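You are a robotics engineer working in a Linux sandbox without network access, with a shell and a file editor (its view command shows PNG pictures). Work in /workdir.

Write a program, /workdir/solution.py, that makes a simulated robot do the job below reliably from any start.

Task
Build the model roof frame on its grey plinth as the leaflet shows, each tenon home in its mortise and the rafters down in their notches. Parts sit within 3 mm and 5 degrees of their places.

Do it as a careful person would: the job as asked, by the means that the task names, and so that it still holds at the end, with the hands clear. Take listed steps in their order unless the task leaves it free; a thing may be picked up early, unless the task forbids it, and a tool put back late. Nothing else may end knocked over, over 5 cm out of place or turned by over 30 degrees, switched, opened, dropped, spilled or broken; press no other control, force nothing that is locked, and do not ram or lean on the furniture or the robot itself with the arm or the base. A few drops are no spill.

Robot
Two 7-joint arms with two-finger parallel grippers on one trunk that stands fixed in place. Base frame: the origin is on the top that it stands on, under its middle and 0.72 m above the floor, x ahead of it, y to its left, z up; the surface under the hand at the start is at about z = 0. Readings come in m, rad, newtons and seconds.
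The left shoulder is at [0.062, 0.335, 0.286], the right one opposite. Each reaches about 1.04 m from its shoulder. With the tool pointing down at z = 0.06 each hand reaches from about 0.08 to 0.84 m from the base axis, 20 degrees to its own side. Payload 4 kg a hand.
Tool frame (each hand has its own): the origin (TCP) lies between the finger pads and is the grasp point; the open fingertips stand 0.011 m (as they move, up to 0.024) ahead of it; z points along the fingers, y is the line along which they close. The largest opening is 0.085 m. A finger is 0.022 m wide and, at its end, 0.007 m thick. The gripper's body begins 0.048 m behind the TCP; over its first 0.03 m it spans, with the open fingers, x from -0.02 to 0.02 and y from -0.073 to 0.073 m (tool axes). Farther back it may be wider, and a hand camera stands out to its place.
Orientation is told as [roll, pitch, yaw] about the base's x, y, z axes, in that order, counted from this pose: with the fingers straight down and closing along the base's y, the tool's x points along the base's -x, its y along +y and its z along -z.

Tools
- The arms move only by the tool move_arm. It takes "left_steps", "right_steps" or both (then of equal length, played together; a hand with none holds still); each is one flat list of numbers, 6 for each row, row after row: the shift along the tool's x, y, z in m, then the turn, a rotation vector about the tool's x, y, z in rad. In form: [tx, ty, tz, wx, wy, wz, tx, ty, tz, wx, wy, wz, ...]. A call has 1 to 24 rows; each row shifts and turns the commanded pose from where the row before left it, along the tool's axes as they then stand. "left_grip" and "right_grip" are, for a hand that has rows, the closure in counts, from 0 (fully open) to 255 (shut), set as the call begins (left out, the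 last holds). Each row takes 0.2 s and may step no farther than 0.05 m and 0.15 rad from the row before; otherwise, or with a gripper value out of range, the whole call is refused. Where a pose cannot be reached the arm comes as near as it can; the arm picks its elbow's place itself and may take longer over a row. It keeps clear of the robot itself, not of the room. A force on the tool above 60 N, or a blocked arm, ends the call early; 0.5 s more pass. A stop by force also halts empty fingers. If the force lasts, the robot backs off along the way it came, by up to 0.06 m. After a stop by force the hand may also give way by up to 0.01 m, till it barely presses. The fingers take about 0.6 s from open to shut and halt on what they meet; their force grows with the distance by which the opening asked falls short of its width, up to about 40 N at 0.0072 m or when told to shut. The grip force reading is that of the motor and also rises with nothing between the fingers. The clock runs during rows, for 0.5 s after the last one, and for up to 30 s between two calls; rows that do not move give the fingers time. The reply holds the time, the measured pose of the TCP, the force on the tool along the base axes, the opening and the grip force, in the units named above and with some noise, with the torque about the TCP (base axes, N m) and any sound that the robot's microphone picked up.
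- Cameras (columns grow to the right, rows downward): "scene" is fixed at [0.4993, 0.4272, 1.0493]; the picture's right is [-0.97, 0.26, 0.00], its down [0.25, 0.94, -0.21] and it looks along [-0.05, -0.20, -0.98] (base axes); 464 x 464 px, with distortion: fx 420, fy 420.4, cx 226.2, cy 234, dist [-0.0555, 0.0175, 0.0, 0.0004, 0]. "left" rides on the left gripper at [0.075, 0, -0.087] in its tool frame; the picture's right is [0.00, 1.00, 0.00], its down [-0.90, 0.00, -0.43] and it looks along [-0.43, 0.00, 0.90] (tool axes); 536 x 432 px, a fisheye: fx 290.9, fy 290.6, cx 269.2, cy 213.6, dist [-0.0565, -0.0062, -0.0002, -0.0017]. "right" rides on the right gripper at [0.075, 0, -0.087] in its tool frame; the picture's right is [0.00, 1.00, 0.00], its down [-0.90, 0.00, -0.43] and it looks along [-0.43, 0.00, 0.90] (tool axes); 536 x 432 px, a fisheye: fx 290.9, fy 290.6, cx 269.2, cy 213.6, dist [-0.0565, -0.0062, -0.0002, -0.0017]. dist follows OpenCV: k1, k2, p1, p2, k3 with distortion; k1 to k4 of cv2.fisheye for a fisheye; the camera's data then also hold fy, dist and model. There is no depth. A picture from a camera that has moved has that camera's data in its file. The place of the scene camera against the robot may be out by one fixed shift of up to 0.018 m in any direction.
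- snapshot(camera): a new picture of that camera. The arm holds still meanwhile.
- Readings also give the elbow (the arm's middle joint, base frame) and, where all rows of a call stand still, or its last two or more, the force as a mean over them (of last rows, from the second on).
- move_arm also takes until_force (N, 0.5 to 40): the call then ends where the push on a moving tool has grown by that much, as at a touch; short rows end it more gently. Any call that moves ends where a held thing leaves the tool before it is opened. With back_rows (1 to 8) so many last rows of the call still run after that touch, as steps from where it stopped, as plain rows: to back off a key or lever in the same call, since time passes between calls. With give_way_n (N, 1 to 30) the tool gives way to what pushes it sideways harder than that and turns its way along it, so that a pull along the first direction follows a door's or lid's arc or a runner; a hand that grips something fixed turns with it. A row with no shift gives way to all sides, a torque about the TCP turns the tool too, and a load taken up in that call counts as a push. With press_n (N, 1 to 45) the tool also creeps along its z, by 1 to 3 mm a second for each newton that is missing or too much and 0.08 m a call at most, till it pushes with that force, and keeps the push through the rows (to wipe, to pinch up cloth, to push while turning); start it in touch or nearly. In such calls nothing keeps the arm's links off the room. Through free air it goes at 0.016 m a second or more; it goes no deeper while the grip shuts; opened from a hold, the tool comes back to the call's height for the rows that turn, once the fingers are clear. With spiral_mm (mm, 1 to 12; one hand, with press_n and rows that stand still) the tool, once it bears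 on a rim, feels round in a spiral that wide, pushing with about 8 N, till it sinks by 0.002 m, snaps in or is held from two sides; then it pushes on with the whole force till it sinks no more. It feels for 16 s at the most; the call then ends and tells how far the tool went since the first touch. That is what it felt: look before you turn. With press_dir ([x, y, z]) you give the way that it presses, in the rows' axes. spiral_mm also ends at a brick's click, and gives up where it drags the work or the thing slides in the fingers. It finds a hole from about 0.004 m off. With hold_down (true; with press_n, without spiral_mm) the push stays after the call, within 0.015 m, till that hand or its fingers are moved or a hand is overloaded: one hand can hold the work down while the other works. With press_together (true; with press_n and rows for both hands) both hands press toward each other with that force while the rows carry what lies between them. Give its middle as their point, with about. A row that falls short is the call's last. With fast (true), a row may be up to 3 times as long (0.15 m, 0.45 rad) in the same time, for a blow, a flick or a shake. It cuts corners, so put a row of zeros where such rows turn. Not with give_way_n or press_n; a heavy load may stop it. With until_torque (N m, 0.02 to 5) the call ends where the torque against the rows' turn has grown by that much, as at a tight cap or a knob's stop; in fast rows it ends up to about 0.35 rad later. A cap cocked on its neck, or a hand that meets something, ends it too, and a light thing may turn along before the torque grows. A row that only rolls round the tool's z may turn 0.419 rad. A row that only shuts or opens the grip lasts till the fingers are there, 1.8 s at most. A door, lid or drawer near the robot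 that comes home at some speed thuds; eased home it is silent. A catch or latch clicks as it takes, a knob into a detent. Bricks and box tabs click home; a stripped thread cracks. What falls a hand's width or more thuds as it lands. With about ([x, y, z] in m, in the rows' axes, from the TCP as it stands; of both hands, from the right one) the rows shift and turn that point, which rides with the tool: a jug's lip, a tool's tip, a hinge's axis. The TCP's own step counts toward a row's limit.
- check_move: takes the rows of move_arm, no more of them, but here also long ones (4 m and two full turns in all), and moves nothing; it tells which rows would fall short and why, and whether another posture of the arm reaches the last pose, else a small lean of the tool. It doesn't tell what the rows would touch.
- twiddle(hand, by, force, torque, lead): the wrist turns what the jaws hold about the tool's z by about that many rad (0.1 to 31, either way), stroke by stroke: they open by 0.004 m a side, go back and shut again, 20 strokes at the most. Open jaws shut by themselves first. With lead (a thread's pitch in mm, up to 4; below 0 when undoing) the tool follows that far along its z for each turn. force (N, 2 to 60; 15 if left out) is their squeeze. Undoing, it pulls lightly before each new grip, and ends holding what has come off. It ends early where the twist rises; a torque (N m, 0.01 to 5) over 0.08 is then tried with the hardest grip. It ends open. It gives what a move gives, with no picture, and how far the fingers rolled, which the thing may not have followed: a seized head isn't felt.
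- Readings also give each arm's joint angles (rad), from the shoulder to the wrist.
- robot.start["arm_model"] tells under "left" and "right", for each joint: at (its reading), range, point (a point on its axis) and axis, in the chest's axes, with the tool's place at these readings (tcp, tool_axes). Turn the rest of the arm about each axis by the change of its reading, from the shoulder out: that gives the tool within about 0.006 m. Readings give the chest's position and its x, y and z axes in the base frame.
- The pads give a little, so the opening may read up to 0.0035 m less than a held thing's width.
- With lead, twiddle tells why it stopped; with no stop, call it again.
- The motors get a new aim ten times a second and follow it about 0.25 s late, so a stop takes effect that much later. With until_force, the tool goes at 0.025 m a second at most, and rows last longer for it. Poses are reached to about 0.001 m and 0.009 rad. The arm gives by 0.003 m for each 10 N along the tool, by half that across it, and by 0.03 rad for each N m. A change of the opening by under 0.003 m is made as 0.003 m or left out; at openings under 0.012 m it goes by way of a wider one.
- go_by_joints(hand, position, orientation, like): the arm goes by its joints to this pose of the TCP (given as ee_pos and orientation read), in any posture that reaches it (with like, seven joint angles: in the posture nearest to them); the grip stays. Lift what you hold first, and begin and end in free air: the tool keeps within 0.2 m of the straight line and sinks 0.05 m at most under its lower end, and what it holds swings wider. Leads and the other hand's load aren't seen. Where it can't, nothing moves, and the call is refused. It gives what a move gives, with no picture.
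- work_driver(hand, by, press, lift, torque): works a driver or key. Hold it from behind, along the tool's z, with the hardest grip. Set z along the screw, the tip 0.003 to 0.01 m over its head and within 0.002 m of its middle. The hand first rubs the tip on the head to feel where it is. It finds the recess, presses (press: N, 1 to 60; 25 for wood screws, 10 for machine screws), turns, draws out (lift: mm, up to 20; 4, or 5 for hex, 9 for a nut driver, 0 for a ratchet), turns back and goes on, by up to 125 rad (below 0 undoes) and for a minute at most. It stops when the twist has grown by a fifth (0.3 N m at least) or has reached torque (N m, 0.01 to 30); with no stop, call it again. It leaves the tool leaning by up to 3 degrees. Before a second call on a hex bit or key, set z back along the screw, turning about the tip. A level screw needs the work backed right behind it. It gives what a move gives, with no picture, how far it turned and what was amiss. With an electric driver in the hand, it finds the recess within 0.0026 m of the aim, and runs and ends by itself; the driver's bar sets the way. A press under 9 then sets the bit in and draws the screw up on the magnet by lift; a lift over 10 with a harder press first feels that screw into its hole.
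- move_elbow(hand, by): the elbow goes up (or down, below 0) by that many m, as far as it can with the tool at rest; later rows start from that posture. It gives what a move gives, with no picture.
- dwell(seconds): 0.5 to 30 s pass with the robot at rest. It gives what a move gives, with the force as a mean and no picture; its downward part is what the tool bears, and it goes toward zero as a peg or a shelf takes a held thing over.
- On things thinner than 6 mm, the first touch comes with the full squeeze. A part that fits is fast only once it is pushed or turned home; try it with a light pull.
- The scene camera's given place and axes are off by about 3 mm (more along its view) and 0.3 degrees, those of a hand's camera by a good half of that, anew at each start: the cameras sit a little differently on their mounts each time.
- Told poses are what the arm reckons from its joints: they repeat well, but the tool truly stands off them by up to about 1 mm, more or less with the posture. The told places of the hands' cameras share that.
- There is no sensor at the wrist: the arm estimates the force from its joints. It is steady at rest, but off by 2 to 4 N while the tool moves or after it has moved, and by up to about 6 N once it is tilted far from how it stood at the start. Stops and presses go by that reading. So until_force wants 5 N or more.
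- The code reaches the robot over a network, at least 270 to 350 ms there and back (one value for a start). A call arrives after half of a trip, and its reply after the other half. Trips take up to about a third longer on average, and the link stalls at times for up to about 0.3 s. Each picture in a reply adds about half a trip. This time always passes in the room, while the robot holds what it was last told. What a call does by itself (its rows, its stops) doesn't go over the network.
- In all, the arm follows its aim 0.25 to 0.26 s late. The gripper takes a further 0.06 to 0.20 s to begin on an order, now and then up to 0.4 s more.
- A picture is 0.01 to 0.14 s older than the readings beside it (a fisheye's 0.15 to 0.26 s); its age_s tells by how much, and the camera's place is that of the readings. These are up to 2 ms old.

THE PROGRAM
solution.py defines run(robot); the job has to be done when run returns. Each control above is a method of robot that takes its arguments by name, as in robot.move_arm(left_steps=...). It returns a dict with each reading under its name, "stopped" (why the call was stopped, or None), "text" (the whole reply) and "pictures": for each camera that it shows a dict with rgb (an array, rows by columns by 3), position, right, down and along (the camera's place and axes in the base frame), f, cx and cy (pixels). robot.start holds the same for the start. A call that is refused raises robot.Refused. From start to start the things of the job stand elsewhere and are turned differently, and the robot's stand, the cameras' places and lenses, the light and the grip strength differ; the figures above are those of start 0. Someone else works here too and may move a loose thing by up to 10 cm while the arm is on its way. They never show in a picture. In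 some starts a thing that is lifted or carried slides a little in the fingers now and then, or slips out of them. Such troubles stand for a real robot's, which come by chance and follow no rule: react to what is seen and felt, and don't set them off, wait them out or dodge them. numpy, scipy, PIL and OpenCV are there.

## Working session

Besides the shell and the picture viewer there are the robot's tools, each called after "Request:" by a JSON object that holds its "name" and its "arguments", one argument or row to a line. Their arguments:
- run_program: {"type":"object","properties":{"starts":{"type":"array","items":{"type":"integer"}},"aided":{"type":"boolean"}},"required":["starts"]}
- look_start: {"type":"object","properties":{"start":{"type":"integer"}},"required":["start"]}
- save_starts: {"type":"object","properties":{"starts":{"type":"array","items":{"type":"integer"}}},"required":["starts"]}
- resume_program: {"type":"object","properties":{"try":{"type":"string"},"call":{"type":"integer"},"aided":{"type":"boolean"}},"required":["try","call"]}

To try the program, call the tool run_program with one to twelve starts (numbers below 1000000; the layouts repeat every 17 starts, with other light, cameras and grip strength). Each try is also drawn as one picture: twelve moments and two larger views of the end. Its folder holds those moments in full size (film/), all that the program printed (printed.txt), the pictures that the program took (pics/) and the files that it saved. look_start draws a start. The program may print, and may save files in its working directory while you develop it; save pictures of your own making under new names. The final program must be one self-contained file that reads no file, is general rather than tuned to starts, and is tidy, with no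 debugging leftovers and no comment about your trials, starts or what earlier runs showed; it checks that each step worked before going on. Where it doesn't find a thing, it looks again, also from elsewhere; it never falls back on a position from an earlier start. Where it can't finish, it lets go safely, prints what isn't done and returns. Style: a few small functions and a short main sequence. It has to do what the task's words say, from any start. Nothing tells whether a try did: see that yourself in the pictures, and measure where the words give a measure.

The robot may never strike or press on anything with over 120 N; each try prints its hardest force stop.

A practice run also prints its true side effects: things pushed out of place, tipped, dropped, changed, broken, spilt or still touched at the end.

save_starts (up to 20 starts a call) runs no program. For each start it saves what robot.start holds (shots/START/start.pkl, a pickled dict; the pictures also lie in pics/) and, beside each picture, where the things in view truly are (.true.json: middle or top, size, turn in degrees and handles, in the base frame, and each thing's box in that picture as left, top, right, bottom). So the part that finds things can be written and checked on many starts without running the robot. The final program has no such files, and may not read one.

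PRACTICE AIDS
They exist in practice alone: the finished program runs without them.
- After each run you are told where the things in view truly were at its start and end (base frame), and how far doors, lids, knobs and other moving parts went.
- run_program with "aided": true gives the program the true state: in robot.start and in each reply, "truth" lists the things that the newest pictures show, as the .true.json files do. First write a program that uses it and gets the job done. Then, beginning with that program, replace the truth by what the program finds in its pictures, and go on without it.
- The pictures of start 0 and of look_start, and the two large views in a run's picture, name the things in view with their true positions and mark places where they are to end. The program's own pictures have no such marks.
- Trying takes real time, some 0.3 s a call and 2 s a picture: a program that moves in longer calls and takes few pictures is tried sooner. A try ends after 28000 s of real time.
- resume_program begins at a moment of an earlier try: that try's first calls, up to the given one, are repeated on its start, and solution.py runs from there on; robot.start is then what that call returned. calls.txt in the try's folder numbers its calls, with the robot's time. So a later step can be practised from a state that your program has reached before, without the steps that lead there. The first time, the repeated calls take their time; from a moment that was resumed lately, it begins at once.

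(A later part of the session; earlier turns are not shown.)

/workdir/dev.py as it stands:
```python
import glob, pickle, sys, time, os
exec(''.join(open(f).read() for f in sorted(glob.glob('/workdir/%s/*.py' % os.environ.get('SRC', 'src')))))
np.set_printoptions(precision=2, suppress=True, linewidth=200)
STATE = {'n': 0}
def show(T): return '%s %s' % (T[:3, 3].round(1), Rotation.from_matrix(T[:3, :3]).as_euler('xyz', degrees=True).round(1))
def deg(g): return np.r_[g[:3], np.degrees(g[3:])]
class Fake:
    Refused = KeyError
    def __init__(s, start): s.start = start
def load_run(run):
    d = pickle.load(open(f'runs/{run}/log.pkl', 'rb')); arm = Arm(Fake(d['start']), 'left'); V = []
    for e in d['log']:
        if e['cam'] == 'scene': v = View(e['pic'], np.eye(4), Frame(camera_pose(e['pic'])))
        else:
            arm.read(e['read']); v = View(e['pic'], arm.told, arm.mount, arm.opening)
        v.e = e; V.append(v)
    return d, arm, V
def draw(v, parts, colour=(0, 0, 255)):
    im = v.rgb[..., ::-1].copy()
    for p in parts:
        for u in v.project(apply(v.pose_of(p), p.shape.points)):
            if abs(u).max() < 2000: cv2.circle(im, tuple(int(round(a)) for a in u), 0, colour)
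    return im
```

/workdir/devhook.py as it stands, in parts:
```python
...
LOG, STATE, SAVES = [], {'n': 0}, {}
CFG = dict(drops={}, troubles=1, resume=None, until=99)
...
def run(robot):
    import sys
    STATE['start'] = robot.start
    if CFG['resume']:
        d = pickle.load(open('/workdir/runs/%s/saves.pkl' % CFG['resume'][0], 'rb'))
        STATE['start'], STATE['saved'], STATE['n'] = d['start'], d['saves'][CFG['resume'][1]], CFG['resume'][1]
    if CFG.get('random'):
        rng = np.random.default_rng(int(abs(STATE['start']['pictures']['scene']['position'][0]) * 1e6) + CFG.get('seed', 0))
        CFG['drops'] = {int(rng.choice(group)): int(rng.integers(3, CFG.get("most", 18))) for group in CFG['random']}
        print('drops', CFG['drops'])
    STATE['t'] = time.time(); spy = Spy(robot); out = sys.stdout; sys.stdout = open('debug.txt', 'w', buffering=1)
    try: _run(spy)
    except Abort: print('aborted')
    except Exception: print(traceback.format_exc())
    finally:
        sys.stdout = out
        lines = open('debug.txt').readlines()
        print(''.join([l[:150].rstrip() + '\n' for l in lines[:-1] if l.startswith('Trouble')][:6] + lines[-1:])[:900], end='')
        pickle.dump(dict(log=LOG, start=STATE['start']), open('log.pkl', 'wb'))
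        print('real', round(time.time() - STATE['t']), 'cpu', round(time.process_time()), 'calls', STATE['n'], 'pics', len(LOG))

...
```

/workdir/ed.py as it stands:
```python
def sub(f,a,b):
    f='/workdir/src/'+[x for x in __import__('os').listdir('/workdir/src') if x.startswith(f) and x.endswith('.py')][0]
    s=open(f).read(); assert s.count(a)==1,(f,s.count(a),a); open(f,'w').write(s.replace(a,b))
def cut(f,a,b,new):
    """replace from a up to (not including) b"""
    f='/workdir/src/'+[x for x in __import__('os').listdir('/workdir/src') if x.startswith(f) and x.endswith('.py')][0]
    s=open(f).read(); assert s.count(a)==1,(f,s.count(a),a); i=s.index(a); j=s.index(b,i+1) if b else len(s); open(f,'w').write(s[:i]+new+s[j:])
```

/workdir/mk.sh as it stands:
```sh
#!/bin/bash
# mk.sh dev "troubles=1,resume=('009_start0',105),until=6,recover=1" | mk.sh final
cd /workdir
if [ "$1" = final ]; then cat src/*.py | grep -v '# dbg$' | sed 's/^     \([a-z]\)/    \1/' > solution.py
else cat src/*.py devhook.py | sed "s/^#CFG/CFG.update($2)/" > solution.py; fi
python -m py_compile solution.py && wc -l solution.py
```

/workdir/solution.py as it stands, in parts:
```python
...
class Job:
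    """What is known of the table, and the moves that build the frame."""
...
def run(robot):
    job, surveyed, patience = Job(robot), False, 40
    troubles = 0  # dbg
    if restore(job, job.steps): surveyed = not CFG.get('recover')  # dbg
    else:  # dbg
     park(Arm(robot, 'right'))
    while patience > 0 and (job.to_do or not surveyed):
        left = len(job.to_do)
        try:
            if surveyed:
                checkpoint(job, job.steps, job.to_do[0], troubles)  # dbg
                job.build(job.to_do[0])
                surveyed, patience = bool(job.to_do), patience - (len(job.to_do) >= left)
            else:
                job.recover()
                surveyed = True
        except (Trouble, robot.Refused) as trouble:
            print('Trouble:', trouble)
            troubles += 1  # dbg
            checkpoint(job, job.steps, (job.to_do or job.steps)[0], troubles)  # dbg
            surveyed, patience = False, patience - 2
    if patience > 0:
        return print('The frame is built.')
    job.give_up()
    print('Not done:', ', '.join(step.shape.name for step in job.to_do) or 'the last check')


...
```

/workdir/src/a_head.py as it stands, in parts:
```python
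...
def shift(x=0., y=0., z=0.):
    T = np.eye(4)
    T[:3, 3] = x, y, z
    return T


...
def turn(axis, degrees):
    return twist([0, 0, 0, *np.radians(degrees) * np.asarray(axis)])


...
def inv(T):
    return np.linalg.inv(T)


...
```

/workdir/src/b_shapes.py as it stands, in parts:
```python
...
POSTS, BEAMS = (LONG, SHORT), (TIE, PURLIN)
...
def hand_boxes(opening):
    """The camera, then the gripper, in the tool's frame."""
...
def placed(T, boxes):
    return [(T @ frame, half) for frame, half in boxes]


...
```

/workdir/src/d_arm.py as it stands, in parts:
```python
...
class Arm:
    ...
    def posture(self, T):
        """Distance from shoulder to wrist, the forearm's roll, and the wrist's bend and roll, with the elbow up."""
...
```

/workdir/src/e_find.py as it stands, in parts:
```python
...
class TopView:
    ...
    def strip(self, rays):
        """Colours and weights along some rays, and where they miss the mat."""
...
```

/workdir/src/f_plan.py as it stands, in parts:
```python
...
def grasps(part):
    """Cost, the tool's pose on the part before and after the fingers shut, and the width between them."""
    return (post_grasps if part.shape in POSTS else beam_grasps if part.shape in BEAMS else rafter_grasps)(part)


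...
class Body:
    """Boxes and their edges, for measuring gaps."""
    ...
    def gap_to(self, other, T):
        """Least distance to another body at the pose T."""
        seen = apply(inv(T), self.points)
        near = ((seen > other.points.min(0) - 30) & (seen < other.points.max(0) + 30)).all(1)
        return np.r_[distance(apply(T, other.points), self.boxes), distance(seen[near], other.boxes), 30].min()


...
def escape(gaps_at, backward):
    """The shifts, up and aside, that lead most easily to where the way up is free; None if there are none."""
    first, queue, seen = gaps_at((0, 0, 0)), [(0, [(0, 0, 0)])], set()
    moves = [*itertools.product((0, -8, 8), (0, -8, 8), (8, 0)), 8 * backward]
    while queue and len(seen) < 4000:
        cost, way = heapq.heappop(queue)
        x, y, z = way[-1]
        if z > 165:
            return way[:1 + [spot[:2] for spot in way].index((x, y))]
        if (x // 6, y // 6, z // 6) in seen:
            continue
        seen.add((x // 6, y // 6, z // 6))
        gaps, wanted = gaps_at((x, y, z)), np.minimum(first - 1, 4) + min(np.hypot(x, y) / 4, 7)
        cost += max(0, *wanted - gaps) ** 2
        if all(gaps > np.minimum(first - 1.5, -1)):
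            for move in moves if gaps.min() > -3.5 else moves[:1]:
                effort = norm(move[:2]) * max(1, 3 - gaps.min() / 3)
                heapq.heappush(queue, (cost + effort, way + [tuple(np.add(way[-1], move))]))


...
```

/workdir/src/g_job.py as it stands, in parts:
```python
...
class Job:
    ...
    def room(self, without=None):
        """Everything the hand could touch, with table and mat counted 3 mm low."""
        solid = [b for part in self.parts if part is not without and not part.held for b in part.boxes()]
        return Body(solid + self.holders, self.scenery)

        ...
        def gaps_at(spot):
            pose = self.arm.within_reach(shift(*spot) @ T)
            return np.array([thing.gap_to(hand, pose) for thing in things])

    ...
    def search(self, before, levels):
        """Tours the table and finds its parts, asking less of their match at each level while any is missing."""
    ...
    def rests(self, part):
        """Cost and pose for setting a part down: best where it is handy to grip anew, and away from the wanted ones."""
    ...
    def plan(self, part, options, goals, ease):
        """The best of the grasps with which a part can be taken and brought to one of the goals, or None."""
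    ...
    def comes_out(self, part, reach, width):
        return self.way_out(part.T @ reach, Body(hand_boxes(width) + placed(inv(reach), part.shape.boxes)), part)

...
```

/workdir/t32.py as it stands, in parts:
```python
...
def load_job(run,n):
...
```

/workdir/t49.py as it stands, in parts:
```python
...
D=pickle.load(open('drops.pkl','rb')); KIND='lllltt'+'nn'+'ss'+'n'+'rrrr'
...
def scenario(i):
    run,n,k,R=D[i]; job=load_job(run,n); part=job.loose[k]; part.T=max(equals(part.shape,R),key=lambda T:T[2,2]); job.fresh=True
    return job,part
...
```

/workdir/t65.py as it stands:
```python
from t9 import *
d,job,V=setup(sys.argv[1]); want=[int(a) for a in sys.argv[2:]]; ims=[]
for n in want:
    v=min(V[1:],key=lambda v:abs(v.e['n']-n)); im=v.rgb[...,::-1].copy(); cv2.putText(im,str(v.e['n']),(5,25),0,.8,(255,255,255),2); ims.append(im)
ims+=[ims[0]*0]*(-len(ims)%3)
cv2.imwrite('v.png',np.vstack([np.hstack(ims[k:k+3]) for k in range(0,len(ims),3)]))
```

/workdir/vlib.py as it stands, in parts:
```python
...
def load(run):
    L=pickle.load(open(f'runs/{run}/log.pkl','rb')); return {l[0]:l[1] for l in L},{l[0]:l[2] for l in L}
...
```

```bash
cd /workdir; grep -h " 69 " o49*.txt o59* o62* o63* | cut -c1-220; cat > t67.py <<'E'
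from t49 import *
job,part=scenario(69); print(show(inv(job.plinth.T)@part.T)); job.wanted=[part]
for s,p in job.built.items():
    if p.shape in BEAMS:
        t=time.time(); r=job.rests(p); c=job.plan(p,list(grasps(p)),r,0); print(p.shape.name,show(p.T),len(r),c and c[0],c and bool(job.comes_out(p,c[1],c[3])),time.time()-t)
print([(p.shape.name,p.T[:3,3].round()) for p in job.loose])
E
python t67.py
```

```text
FAIL s 69 step 9 at [479 213  40] rel [-84   9] t89  r>(643,329,t0) s!>(764,161,t89) n!>(800,216,t0) t!>(727,166,t0) *s>(763,283,t90) t>B n>(800,216,t0) n>(800,216,t0) n>(829,214,t0) n>(800,216,t0) n>(800,216,t0) LOOP 36
FAIL s 69 step 9 at [479 213  40] rel [-84   9] t89  r>(751,208,t0) r>(638,94,t0) s!>(355,167,t89) n!>(614,332,t0) t!>(779,265,t0) *s>(394,179,t90) t>(779,265,t0) t>(779,265,t0) t>(779,265,t0) t>(779,265,t0) LOOP 324s
OK   t 5 step 5 at [565 277  17] rel [ 69 116] t179  *t>(417,316,t90) *t>(574,305,t0) *t>B 11s
OK   t 5 step 5 at [565 277  17] rel [ 69 116] t179  *t>(417,316,t90) *t>(597,300,t0) *t>B 15s
FAIL s 69 step 9 at [479 213  40] rel [-84   9] t89  s!>(755,249,t89) r>(746,337,t0) r>(715,195,t0) STUCK 709s
OK   s 69 t89  s!>(755,249,t89) n!>(589,329,t0) n!>(809,217,t0) t!>(719,205,t0) *s>(757,136,t90) t>B n>B n>(571,330,t0) n>B s>B *s>B 398s | P(tw-31 b72 v-0.57) B(tw38 b97 v-0.82)
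OK   t 5 step 5 at [565 277  17] rel [ 69 116] t179  *t>(424,308,t90) *t>(526,294,t0) *t>B 14s
OK   s 69 step 9 at [479 213  40] rel [-84   9] t89  s!>(755,249,t89) n!>(589,329,t0) n!>(809,217,t0) t!>(719,205,t0) *s>(757,136,t90) t>B n>B n>(571,330,t0) n>B s>B *s>B 793s
OK   t 5 step 5 at [565 277  17] rel [ 69 116] t179  *t>(424,308,t90) *t>(580,306,t0) *t>B 15s
OK   s 69 step 9 at [479 213  40] rel [-84   9] t89  s!>(755,249,t89) n!>(610,325,t0) n!>(809,217,t0) t!>(719,205,t0) *s>(757,136,t90) t>B n>B n>(541,322,t0) n>B s>B *s>B 455s
[-83.7   8.9   9. ] [  90.     0.  -135.6]
tie beam [647.7 202.3 109.1] [ 0.  -0.2 89.2] 120 None None 52.56605076789856
tie beam [477.4 204.6 109.1] [ -0.    0.2 -90.9] 120 None None 67.90286207199097
  way out [562.1 147.9 143.9] [-179.8    0.    -0.8] None
notched beam [562.1 147.9 124.9] [ -0.2  -0.  179.2] 48 -0.07692307692307665 False 1.6168212890625
  way out [563.1 258.8 144.3] [-179.8    0.    -0.5] None
notched beam [563.1 258.8 125.3] [ -0.2  -0.  179.5] 48 -0.07692307692307665 False 1.6353483200073242
[('rafter pair', array([380., 178.,  67.])), ('rafter pair', array([333., 179.,  67.])), ('rafter pair', array([287., 179.,  67.])), ('notched beam', array([864., 224.,  17.])), ('short post', array([479., 213.,  40.])), ('rafter pair', array([242., 180.,  68.]))]
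```

```bash
cd /workdir; cat > e9.py <<'E'
from ed import *
sub('f','''    """The shifts, up and aside, that lead most easily to where the way up is free; None if there are none."""
    first, queue, seen = gaps_at((0, 0, 0)), [(0, [(0, 0, 0)])], set()
''','''    """The easiest shifts to where the way up is free, or None. An overlap is a joint, and is left straight up."""
    first, queue, seen = gaps_at((0, 0, 0)), [(0, [(0, 0, 0)])], set()
    first[first < -3] = -np.inf
''')
sub('f','gaps.min() > -3.5 else','gaps.min() > -3 else')
E
python e9.py; sed -i 's/if p.shape in BEAMS/if p.shape is PURLIN/' t67.py; python t67.py; wc -l o49w.txt; tail -n +124 o49w.txt | grep "FAIL\| [WAG]\[" | cut -c1-200
```

```text
[-83.7   8.9   9. ] [  90.     0.  -135.6]
notched beam [562.1 147.9 124.9] [ -0.2  -0.  179.2] 48 -0.07692307692307665 True 1.6270849704742432
notched beam [563.1 258.8 125.3] [ -0.2  -0.  179.5] 48 -0.07692307692307665 True 1.5935730934143066
[('rafter pair', array([380., 178.,  67.])), ('rafter pair', array([333., 179.,  67.])), ('rafter pair', array([287., 179.,  67.])), ('notched beam', array([864., 224.,  17.])), ('short post', array([479., 213.,  40.])), ('rafter pair', array([242., 180.,  68.]))]
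126 o49w.txt
OK   s 128 step 8 at [587 255  40] rel [26 72] t89  W[ 0 40 56] *s>B 6s
```

```bash
cd /workdir; pkill -f t49.py; rm -rf src_bak32; cp -r src src_bak32; export OMP_NUM_THREADS=1 OPENBLAS_NUM_THREADS=1; (SRC=src_bak32 nohup python t49.py ltnsr 0 1 $(python -c "
import pickle; D=pickle.load(open('drops.pkl','rb')); print(*[i for i in range(130,300) if D[i][3][2,3]>-20],129,69)") > o49x.txt 2>&1 &) ; python - <<'E'
import glob,re
for f in sorted(glob.glob('runs/*/debug.txt')):
    pick=None
    for l in open(f):
        if l.startswith('STEP'): step=l.split(' call')[0]
        if l.startswith('  pick'): pick=re.search(r'\[.*?\]',l).group(0); after=[]
        elif pick: after.append(l.split()[0] if l.split() else '')
        if '!!' in l and 'left the tool' in l: print(f[5:17],step,pick,re.search(r'row \d+',l).group(0),l[l.rindex('['):].strip(),[a for a in after if a in('destination','rest','carriers','mouths') or a.isdigit()])
E
grep -h "left the tool\|slid\|not in the fingers" runs/02[6-9]*/printed.txt | cut -c1-60 | sort | uniq -c
```

```text
014_start29/ STEP 5 tie beam [587.2 373.2   9.5] row 3 [0.5877, 0.3731, 0.064] []
014_start33/ STEP 4 tie beam [506.6 326.7  16.9] row 5 [0.5236, 0.2943, 0.1818] ['destination']
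016_start35/ STEP 5 tie beam [933.2 204.   10.2] row 8 [0.6957, 0.3401, 0.133] ['destination']
016_start35/ STEP 1 long post [583.7 196.2  40.3] row 19 [0.5431, 0.3336, 0.0594] ['destination']
020_start40/ STEP 10 notched beam [856.9 170.1  16.5] row 7 [0.8322, 0.1856, 0.2195] ['destination']
024_start43/ STEP 3 long post [569.8 279.   17. ] row 3 [0.57, 0.2799, 0.0665] []
024_start63/ STEP 4 tie beam [424.  317.2  17. ] row 9 [0.4506, 0.2725, 0.1963] ['destination']
025_start101 STEP 1 long post [372.6 325.8  67.2] row 7 [0.4152, 0.2916, 0.1532] ['destination']
025_start101 STEP 1 long post [417.6 314.5  31.1] row 3 [0.4437, 0.3016, 0.0744] []
025_start101 STEP 2 long post [732.4 207.4  17.5] row 5 [0.7341, 0.2369, 0.2011] ['destination']
025_start101 STEP 7 notched beam [823.4 175.5  17. ] row 3 [0.8175, 0.2088, 0.0631] []
025_start103 STEP 2 long post [310.3 308.2  67. ] row 12 [0.4372, 0.3728, 0.301] ['destination']
025_start103 STEP 3 long post [287.8 179.4  67.7] row 3 [0.2875, 0.1796, 0.1558] []
040_start59/ STEP 4 tie beam [373.4 325.4  17.8] row 5 [0.3739, 0.3252, 0.1939] ['destination']
040_start59/ STEP 11 rafter pair [287.8 157.9  67.6] row 3 [0.2881, 0.1534, 0.1558] []
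040_start66/ STEP 6 notched beam [710.6 196.3  17.1] row 3 [0.7095, 0.1963, 0.061] []
040_start66/ STEP 6 notched beam [710.6 196.3  17.1] row 1 [0.7094, 0.1963, 0.0608] []
040_start66/ STEP 6 notched beam [711.6 197.1  16.8] row 3 [0.7109, 0.1973, 0.0608] []
040_start66/ STEP 14 rafter pair [184.8 151.1  67.2] row 12 [0.4087, 0.2165, 0.3051] ['destination']
040_start67/ STEP 1 long post [373.4 325.8  67.8] row 7 [0.4946, 0.2284, 0.1527] ['destination']
040_start67/ STEP 12 rafter pair [339.5 150.3  66.8] row 3 [0.3399, 0.15, 0.1556] []
      3 Trouble: stopped in row 1 (left hand): the held thing left t
      2 Trouble: stopped in row 10 (left hand): the held thing left 
      1 Trouble: stopped in row 11 (left hand): the held thing left 
      1 Trouble: stopped in row 12 (left hand): the held thing left 
      1 Trouble: stopped in row 15 (left hand): the held thing left 
      7 Trouble: stopped in row 3 (left hand): the held thing left t
      4 Trouble: stopped in row 5 (left hand): the held thing left t
      4 Trouble: stopped in row 6 (left hand): the held thing left t
      1 Trouble: stopped in row 7 (left hand): the held thing left t
      1 Trouble: stopped in row 9 (left hand): the held thing left t
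```

```bash
cd /workdir; cat >> devhook.py <<'E'

if CFG.get('again'):
    _fit, _rng = Job.fit, np.random.default_rng(CFG.get('seed', 0))
    def _dropping_fit(job, step, place):
        if CFG['again']:
            CFG['again'] -= 1; STATE['drop'] = int(_rng.integers(CFG.get('least', 8), CFG.get('most', 24)))
        return _fit(job, step, place)
    Job.fit = _dropping_fit
E
sed -i 's/int(rng.integers(3, CFG.get("most", 18)))/int(rng.integers(CFG.get("least", 3), CFG.get("most", 18)))/' devhook.py
sed -i 's|sed "s/^#CFG/CFG.update($2)/"|sed "s/^#CFG/CFG.update($2)/;s/Job(robot), False, 40/Job(robot), False, CFG.get(\\"patience\\", 40)/"|' mk.sh
./mk.sh dev "troubles=22,patience=80,again=6,seed=1,resume=('040_start66',673)"; grep -n "patience = " solution.py | head -2
```

```text
1817 solution.py
1159:    best, patience = (np.inf, None), 12
1673:    job, surveyed, patience = Job(robot), False, CFG.get("patience", 40)
```

Request:
{"name": "resume_program", "arguments": {
  "try": "040_start66",
  "call": 673
}}

```text
start 66: the program ran to its end; ended at 3779 s after 775 calls; force stops 0; side effects: roof rafters1 on the floor; roof rafters2 on the floor; roof rafters3 on the floor; picture: runs/042_start66/film.png
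truly, at the start (base frame, m): model plinth middle [0.505, 0.174, 0.02], turned 179.0 degrees; long model post middle [0.301, 0.278, 0.067], turned 179.0 degrees; long model post middle [0.253, 0.279, 0.067], turned 179.0 degrees; long model post middle [0.205, 0.279, 0.067], turned 179.0 degrees; long model post middle [0.302, 0.326, 0.067], turned 179.0 degrees; model tie beam middle [0.586, 0.298, 0.017], turned 76.0 degrees; short model post middle [0.254, 0.327, 0.048], turned 179.0 degrees; model tie beam middle [0.415, 0.312, 0.017], turned -91.0 degrees; short model post middle [0.206, 0.327, 0.048], turned 179.0 degrees; notched model beam middle [0.71, 0.196, 0.017], turned -91.0 degrees; notched model beam middle [0.758, 0.196, 0.017], turned -91.0 degrees; notched model beam middle [0.83, 0.153, 0.017], turned 78.0 degrees; model rafter pair middle [0.323, 0.149, 0.067], turned 179.0 degrees; model rafter pair middle [0.277, 0.149, 0.067], turned 179.0 degrees; model rafter pair middle [0.231, 0.15, 0.067], turned 179.0 degrees; model rafter pair middle [0.185, 0.151, 0.067], turned 179.0 degrees
truly, at the end (base frame, m): model plinth middle [0.466, 0.276, 0.02], turned -154.0 degrees; long model post middle [0.516, 0.367, 0.076], turned -154.0 degrees; long model post middle [0.364, 0.291, 0.076], turned -64.0 degrees; long model post middle [0.412, 0.192, 0.086], turned -154.0 degrees; long model post middle [0.564, 0.267, 0.086], turned 116.0 degrees; model tie beam middle [0.387, 0.244, 0.114], turned 26.0 degrees; short model post middle [0.538, 0.322, 0.148], turned -154.0 degrees; model tie beam middle [0.539, 0.32, 0.114], turned 26.0 degrees; short model post middle [0.385, 0.247, 0.148], turned -65.0 degrees; notched model beam middle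 [0.486, 0.234, 0.135], turned 26.0 degrees; notched model beam middle [0.439, 0.332, 0.126], turned 26.0 degrees; notched model beam middle [0.46, 0.288, 0.182], turned 26.0 degrees; model rafter pair middle [0.562, 0.335, 0.156], turned -154.0 degrees; model rafter pair middle [0.646, 0.425, -0.714], turned 10.0 degrees; model rafter pair middle [0.455, 0.449, -0.664], turned -7.0 degrees; model rafter pair middle [0.336, 0.729, -0.68], turned 13.0 degrees
Trouble: it is not known how the rafter pair lies
Trouble: emulated slip at [0.4374, 0.2446, 0.3477]
Trouble: the rafter pair is not where it was seen
Trouble: emulated slip at [0.4309, 0.2209, 0.2882]
Trouble: no rafter pair that can be taken
Trouble: no rafter pair that can be taken
aborted
real 4218 cpu 1999 calls 1448 pics 322
```

```bash
cd /workdir; grep -v "^  seated\|^  elbow\|^    [0-9]" runs/042_start66/debug.txt | cut -c1-190 | sed -n 12,110p
```

```text
Trouble: it is not known how the rafter pair lies
STEP 14 rafter pair call 689 clock 1524.6 real 101
survey 708 14 r0.89(455,291,64,t0)
STEP 14 rafter pair call 708 clock 1554.1 real 143
  pick [455.6 291.4  64.6] [ -0.   -0.2 179.3] cost 0.0 [-0.  0. 63.] [ 0. -0.  0.] 12 12
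  hover 0.95 [-0.16  0.2   0.18 -0.25 -0.07 -0.09]
  gripped 12.200000000000001 [ 0.18 -0.35  0.18  0.08 -0.21  0.26] [0.3 0.7 0.1]
  destination [393.  176.3 150.3] [ 0.   0.1 89.2] hold [-0.3 -0.1 62.8] [ 0.  -0.2  0.1]
  !! 719 1581.1 ['heard: thud'] [36. 11. 28. 88. -5. 82. 54.] 0.0 [0.4374, 0.2446, 0.3477]
Trouble: emulated slip at [0.4374, 0.2446, 0.3477]
STEP 14 rafter pair call 719 clock 1581.1 real 183
survey 739 14 
survey 756 14 r0.51(594,345,44,t142)
STEP 14 rafter pair call 756 clock 1666.7 real 379
  pick [594.5 345.7  44.6] [-172.1   37.1    3.9] cost 39.0 [-41.1 -22.3   3.3] [-108.9   41.6  152.8] 16 12
  hover 0.17 [ 0.07 -0.12  0.21 -0.24 -0.42  0.84]
Trouble: the rafter pair is not where it was seen
STEP 14 rafter pair call 760 clock 1705.0 real 415
survey 778 13 r0.91(465,173,151,t0)
survey 795 13 r0.91(465,173,151,t0) r0.67(673,296,231,t167)
STEP 13 rafter pair call 795 clock 1788.2 real 609
  pick [465.5 173.  151.5] [-0.1  0.1 88.9] cost 0.0 [-0.  0. 63.] [ 0. -0.  0.] 12 12
  hover 0.94 [ 0.15  0.03  0.   -0.07 -0.19 -0.08]
  gripped 12.200000000000001 [ 0.15 -0.4   0.3  -0.06 -0.13  0.12] [-0.7 -0.4  0.5]
  destination [464.8 175.7 150.3] [ 0.1  0.2 89.2] hold [-0.1 -0.1 63.3] [0.  0.1 0.1]
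  !! 808 1842.0 ['heard: thud'] [17. 12.  1. 96. -0. 72. 75.] 0.0 [0.4309, 0.2209, 0.2882]
Trouble: emulated slip at [0.4309, 0.2209, 0.2882]
STEP 13 rafter pair call 808 clock 1842.0 real 670
survey 827 13 
survey 844 13 
STEP 13 rafter pair call 844 clock 1928.5 real 872
Trouble: no rafter pair that can be taken
STEP 13 rafter pair call 844 clock 1928.5 real 872
survey 863 13 
survey 881 13 
STEP 13 rafter pair call 881 clock 2046.3 real 1093
Trouble: no rafter pair that can be taken
STEP 13 rafter pair call 881 clock 2046.3 real 1093
survey 899 13 r0.66(679,310,153,t78)
survey 917 13 r0.66(679,310,153,t78)
STEP 13 rafter pair call 917 clock 2160.2 real 1303
  pick [679.3 310.7 153.5] [ 49.4 -70.7 -48.5] cost 8.0 [15.4  0.  57.4] [ 0. 40.  0.] 12 12
  hover 0.33 [ 0.02  0.93 -0.26  0.24  0.04 -0.36]
Trouble: the rafter pair is not where it was seen
STEP 13 rafter pair call 921 clock 2201.3 real 1341
survey 940 13 
survey 958 13 r0.63(677,303,222,t86) r0.61(703,314,170,t94)
STEP 13 rafter pair call 958 clock 2295.7 real 1553
  pick [677.3 303.7 222.6] [-71.8  77.6 107.8] cost 10.0 [-18.4   0.   54.4] [  0. -50.   0.] 12 12
  hover 0.41 [-0.    0.31 -0.07 -0.8  -0.01  0.06]
Trouble: the rafter pair is not where it was seen
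STEP 13 rafter pair call 961 clock 2331.5 real 1585
survey 980 13 
survey 997 13 
STEP 13 rafter pair call 997 clock 2416.5 real 1781
Trouble: no rafter pair that can be taken
STEP 13 rafter pair call 997 clock 2416.5 real 1781
survey 1016 13 
survey 1034 13 
STEP 13 rafter pair call 1034 clock 2532.8 real 2003
Trouble: no rafter pair that can be taken
STEP 13 rafter pair call 1034 clock 2532.8 real 2003
survey 1052 13 
survey 1070 13 
STEP 13 rafter pair call 1070 clock 2649.8 real 2221
Trouble: no rafter pair that can be taken
STEP 13 rafter pair call 1070 clock 2649.8 real 2221
survey 1089 13 
survey 1106 13 r0.68(641,312,209,t93)
STEP 13 rafter pair call 1106 clock 2764.9 real 2438
  pick [642.  312.9 209.9] [105.2  79.4 104.6] cost 37.4 [-29.8  22.3  14.6] [ 108.9   41.6 -152.8] 16 12
  hover 0.17 [ 0.16 -0.69 -0.55 -0.58 -0.05 -0.1 ]
Trouble: the rafter pair is not where it was seen
STEP 13 rafter pair call 1110 clock 2803.7 real 2473
survey 1128 13 
survey 1146 13 
STEP 13 rafter pair call 1146 clock 2889.3 real 2669
Trouble: no rafter pair that can be taken
STEP 13 rafter pair call 1146 clock 2889.3 real 2669
survey 1165 13 
survey 1182 13 
STEP 13 rafter pair call 1182 clock 3002.6 real 2887
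Trouble: no rafter pair that can be taken
STEP 13 rafter pair call 1182 clock 3002.6 real 2887
survey 1201 13 
survey 1219 13 
STEP 13 rafter pair call 1219 clock 3121.4 real 3106
Trouble: no rafter pair that can be taken
STEP 13 rafter pair call 1219 clock 3121.4 real 3106
survey 1237 13 
survey 1255 13 r0.54(633,342,60,t11) r0.52(664,341,58,t9)
STEP 13 rafter pair call 1255 clock 3235.4 real 3326
  way out [640.5 333.1 122. ] [-171.8    6.7    0.1] [-48  16  24]
  pick [633.2 342.1  60. ] [8.2 6.7 0.1] cost 0.0 [ 0. -0. 63.] [  0.  -0. 180.] 12 12
  hover 0.44 [ 0.11  1.59 -0.05 -0.55  0.04  0.55]
Trouble: the rafter pair is not where it was seen
STEP 13 rafter pair call 1258 clock 3270.9 real 3357
survey 1276 13 
survey 1294 13 
```

```bash
cd /workdir; grep -v "^  seated\|^  elbow\|^    [0-9]" runs/042_start66/debug.txt | cut -c1-190 | sed -n 111,160p; grep -B12 "^survey 778" runs/042_start66/debug.txt | cut -c1-120; python t65.py 040_start66 723 727 731 812 816 820
```

```text
STEP 13 rafter pair call 1294 clock 3359.9 real 3559
Trouble: no rafter pair that can be taken
STEP 13 rafter pair call 1294 clock 3359.9 real 3559
survey 1313 12 r0.79(545,173,152,t0)
survey 1330 13 r0.79(545,173,152,t0)
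STEP 13 rafter pair call 1330 clock 3474.2 real 3766
  pick [545.8 173.5 152. ] [-0.   0.1 88.8] cost 0.0 [-0.  0. 63.] [ 0. -0.  0.] 12 12
  hover 0.97 [-0.02  0.69 -0.88 -0.12 -0.15 -0.04]
  gripped 12.200000000000001 [-0.1   0.14 -0.53  0.01 -0.17  0.23] [-1.2  0.1  1.9]
  destination [464.7 175.4 150.4] [-0.1  0.2 89.2] hold [-0.1 -0.2 62.2] [ 0.1  0.1 -0. ]
  carriers ['0.96/214', '0.91/347', '0.87/300']
  mouths [-0.08 -0.67  0.59 -0.76  0.13 -0.6 ]
Trouble: emulated slip at [0.4478, 0.1978, 0.2668]
STEP 13 rafter pair call 1345 clock 3531.5 real 3828
survey 1365 12 r0.77(446,293,64,t174) r0.64(675,328,114,t68)
survey 1382 12 r0.77(446,293,64,t174) r0.64(675,328,114,t68)
STEP 12 rafter pair call 1382 clock 3619.2 real 4017
  way out [428.5 331.1  55. ] [-125.2   18.3 -155.2] [-196. -179.   52.]
  pick [446.5 293.4  64.6] [-179.9    5.8   90.7] cost 44.8 [ 38.7 -17.5   5.7] [130.9  20.7  67.8] 16 12
  hover 0.78 [ 0.39 -0.58 -0.56 -0.75  0.04 -0.47]
  gripped 16.6 [ 0.06  0.38  0.65  0.13 -0.2   0.12] [-2.4 -2.7  3.7]
  way out [427.7 331.4  57.3] [-124.9   19.  -154.6] [-196. -171.   36.]
  !! 1391 3686.3 ['stopped in row 24 (left hand): the held thing left the tool; the commanded pose is now the measured one'] [-32.  57.  59. 142. -60.  96. -42.] 0.0 [0.3045, 0.3803, 0.1182]
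Trouble: stopped in row 24 (left hand): the held thing left the tool; the commanded pose is now the measured one
STEP 12 rafter pair call 1391 clock 3686.3 real 4126
  !! 1392 3687.3 ['heard: thud, thud'] [-32.  57.  59. 142. -60.  96. -42.] 0.0 [0.3045, 0.3803, 0.1182]
Trouble: the plinth is not in view
STEP 12 rafter pair call 1411 clock 3719.6 real 4159
Trouble: the plinth is not in view
STEP 12 rafter pair call 1429 clock 3749.5 real 4188
Trouble: the plinth is not in view
STEP 12 rafter pair call 1448 clock 3778.7 real 4218
aborted
survey 756 14 r0.51(594,345,44,t142)
STEP 14 rafter pair call 756 clock 1666.7 real 379
  pick [594.5 345.7  44.6] [-172.1   37.1    3.9] cost 39.0 [-41.1 -22.3   3.3] [-108.9   41.6  152.8] 16 12
  elbow 21.246425850638843 [ 62.  26.  59.  95. -23.  73. -43.]
  elbow 7.346425850638866 [ 51.  21.  40.  94. -14.  70. -52.] [-0.01  0.36 -0.51 -0.02 -0.03  0.14]
  hover 0.17 [ 0.07 -0.12  0.21 -0.24 -0.42  0.84]
Trouble: the rafter pair is not where it was seen
STEP 14 rafter pair call 760 clock 1705.0 real 415
  seated rafter pair 0.24 [-0.09  0.24 -0.54 -0.47  0.73  0.08]
  seated rafter pair 0.93 [ 2.28  0.67  1.58  0.06  0.23 -0.23]
  seated rafter pair 0.84 [ 1.17  0.71  1.13 -0.2   0.32 -0.34]
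  seated rafter pair 0.82 [ 0.64 -0.38  0.73 -0.14 -0.4  -0.35]
survey 778 13 r0.91(465,173,151,t0)
```

View /workdir/v.png

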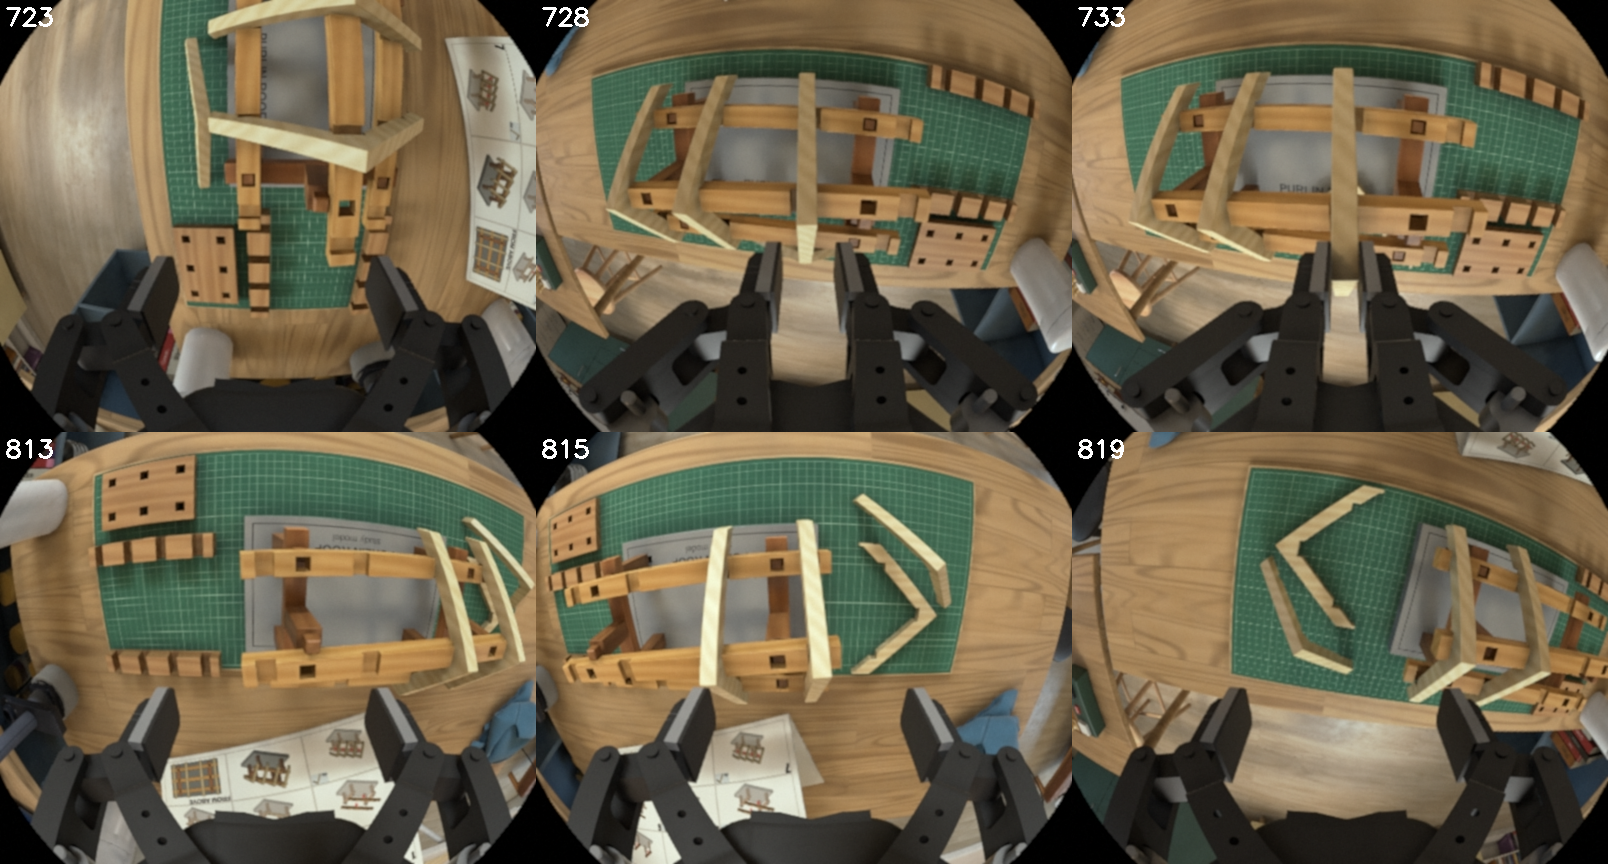

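```bash
cd /workdir; python t65.py 042_start66 725 814 1351 1353 1363 1386
```

```text
(no output)
```

View /workdir/v.png

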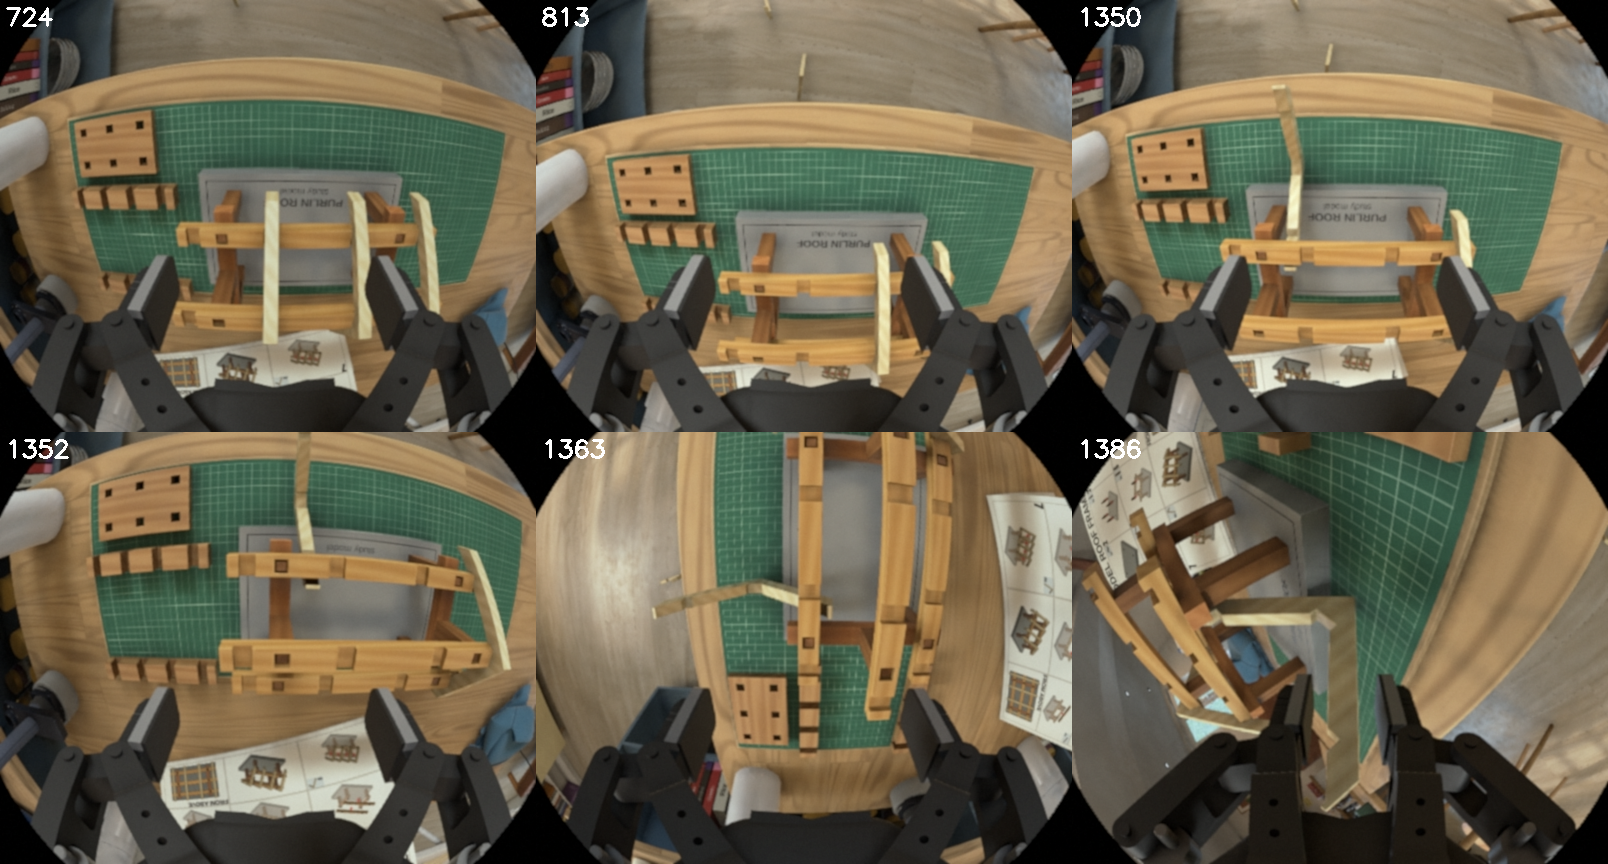

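```bash
cd /workdir; cat > t68.py <<'E'
from t32 import *
import warnings; warnings.filterwarnings('ignore')
job=load_job('042_start66',1382); part=job.loose[0]; job.loose=[part]
hold=shift(38.7,-17.5,5.7); hold[:3,:3]=Rotation.from_euler('xyz',[130.9,20.7,67.8],degrees=True).as_matrix(); hold=hold@turn(Y,180)
t=time.time(); way=job.comes_out(part,hold,16.4); print(time.time()-t)
hand=Body(hand_boxes(16.4)+placed(inv(hold),part.shape.boxes))
for P in way or []: print(P[:3,3].round(),'span %d'%job.arm.posture(P)[0],'gap %.1f'%job.room(part).gap_to(hand,P))
E
python t68.py | tail -22; grep -c . o49x.txt; grep "FAIL\| [WAG]\[" o49x.txt | cut -c1-190
```

```text
[427. 284.  83.] span 262 gap 7.4
[428. 282.  83.] span 261 gap 7.4
[429. 280.  83.] span 262 gap 7.4
[430. 278.  83.] span 262 gap 7.4
[427. 283.  83.] span 262 gap 7.4
[428. 281.  83.] span 261 gap 7.4
[430. 279.  83.] span 262 gap 7.4
[425. 285.  83.] span 262 gap 7.3
[427. 283.  83.] span 262 gap 7.4
[429. 280.  83.] span 262 gap 7.4
[431. 277.  83.] span 262 gap 7.4
[425. 285.  83.] span 262 gap 7.3
[428. 282.  83.] span 261 gap 7.4
[430. 278.  83.] span 262 gap 7.4
[434. 273.  83.] span 261 gap 5.4
[425. 285.  83.] span 262 gap 7.3
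[429. 280.  83.] span 262 gap 7.4
[434. 273.  83.] span 261 gap 5.4
[421. 292.  91.] span 262 gap 3.6
[426. 286.  91.] span 262 gap 6.9
[435. 274.  99.] span 262 gap 2.2
[359. 350. 107.] span 262 gap 7.1
166
OK   r 133 step 13 at [265 180  22] rel [-205   -6] t97  W[-11  -4  70] *r>(410,319,t0) *r>B 9s
OK   s 158 step 8 at [613 169  40] rel [ 57 -12] t89  n!>(767,226,t0) n!>(527,315,t0) t!>(762,177,t0) t!>(799,257,t0) *s>(739,113,t90) t>(782,152,t0) t>B t>B n>B n>B W[23  0  8] A[ 9 22  8] 
OK   r 163 step 13 at [286 158  63] rel [-183  -29] t44  W[-1 -4 31] *r>(427,320,t0) *r>B 9s
OK   r 164 step 14 at [368 166  58] rel [-124  -13] t26  W[-48   8  32] *r>(573,297,t0) *r>B 10s
OK   r 194 step 14 at [278 195  33] rel [-290    2] t109  *r>(802,190,t90) A[8 0 0] *r>(514,312,t0) *r>B 17s
OK   r 207 step 12 at [417 136  39] rel [-150  -38] t92  W[-33  15 144] *r>(773,224,t90) r>B r>B *r>(559,294,t0) *r>B 21s
FAIL t 214 step 4 at [482 283  18] rel [-79  95] t90  t>B r>(715,228,t0) r>(497,330,t0) s>(626,313,t90) STUCK 199s
OK   r 222 step 12 at [353 164  39] rel [-138   -9] t91  W[-41 -25 128] *r>(697,247,t90) r>B r>B *r>(479,294,t0) *r>B 29s
OK   n 235 step 10 at [687 178  95] rel [120  13] t85  W[ 8  0 16] *n>(554,317,t90) *n>(590,322,t0) *n>B 13s
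OK   r 237 step 12 at [438 187  38] rel [-130    4] t91  W[-56   8   8] *r>(808,250,t90) r>B r>B *r>(527,303,t0) *r>B 29s
OK   r 268 step 13 at [326 197  35] rel [-166   24] t81  W[-8  0  8] *r>(697,247,t90) r>B *r>(479,294,t0) *r>B 18s
OK   s 279 step 9 at [301 291  30] rel [-263   85] t89  *s>(737,286,t90) W[  0 -20  47] *s>B 19s
OK   n 280 step 10 at [622 202 110] rel [53 33] t145  s!>(797,254,t90) s!>(736,241,t90) W[  0 -40  16] *n>(639,320,t90) s>B s>B *n>(557,323,t0) *n>B 113s
OK   r 281 step 11 at [435 155  38] rel [-133  -18] t90  W[-48   0  72] *r>(773,224,t90) r>B r>B r>B *r>(530,298,t0) *r>B 21s
OK   r 282 step 12 at [364 156  57] rel [-126  -15] t28  W[-40  -5  56] *r>(438,297,t0) *r>B 10s
OK   s 129 step 9 at [466 204  40] rel [-41  16] t89  s!>(720,242,t90) n!>(675,321,t0) W[ 8  0 48] *s>(755,136,t90) n>B s>B *s>B 119s
OK   s 69 step 9 at [479 213  40] rel [-84   9] t89  s!>(755,249,t89) n!>(563,331,t0) n!>(809,217,t0) t!>(718,249,t0) *s>(757,136,t90) t>B n>B n>(594,326,t0) n>B s>B W[8 0 8] A[7 0 0] *s>B 3
```

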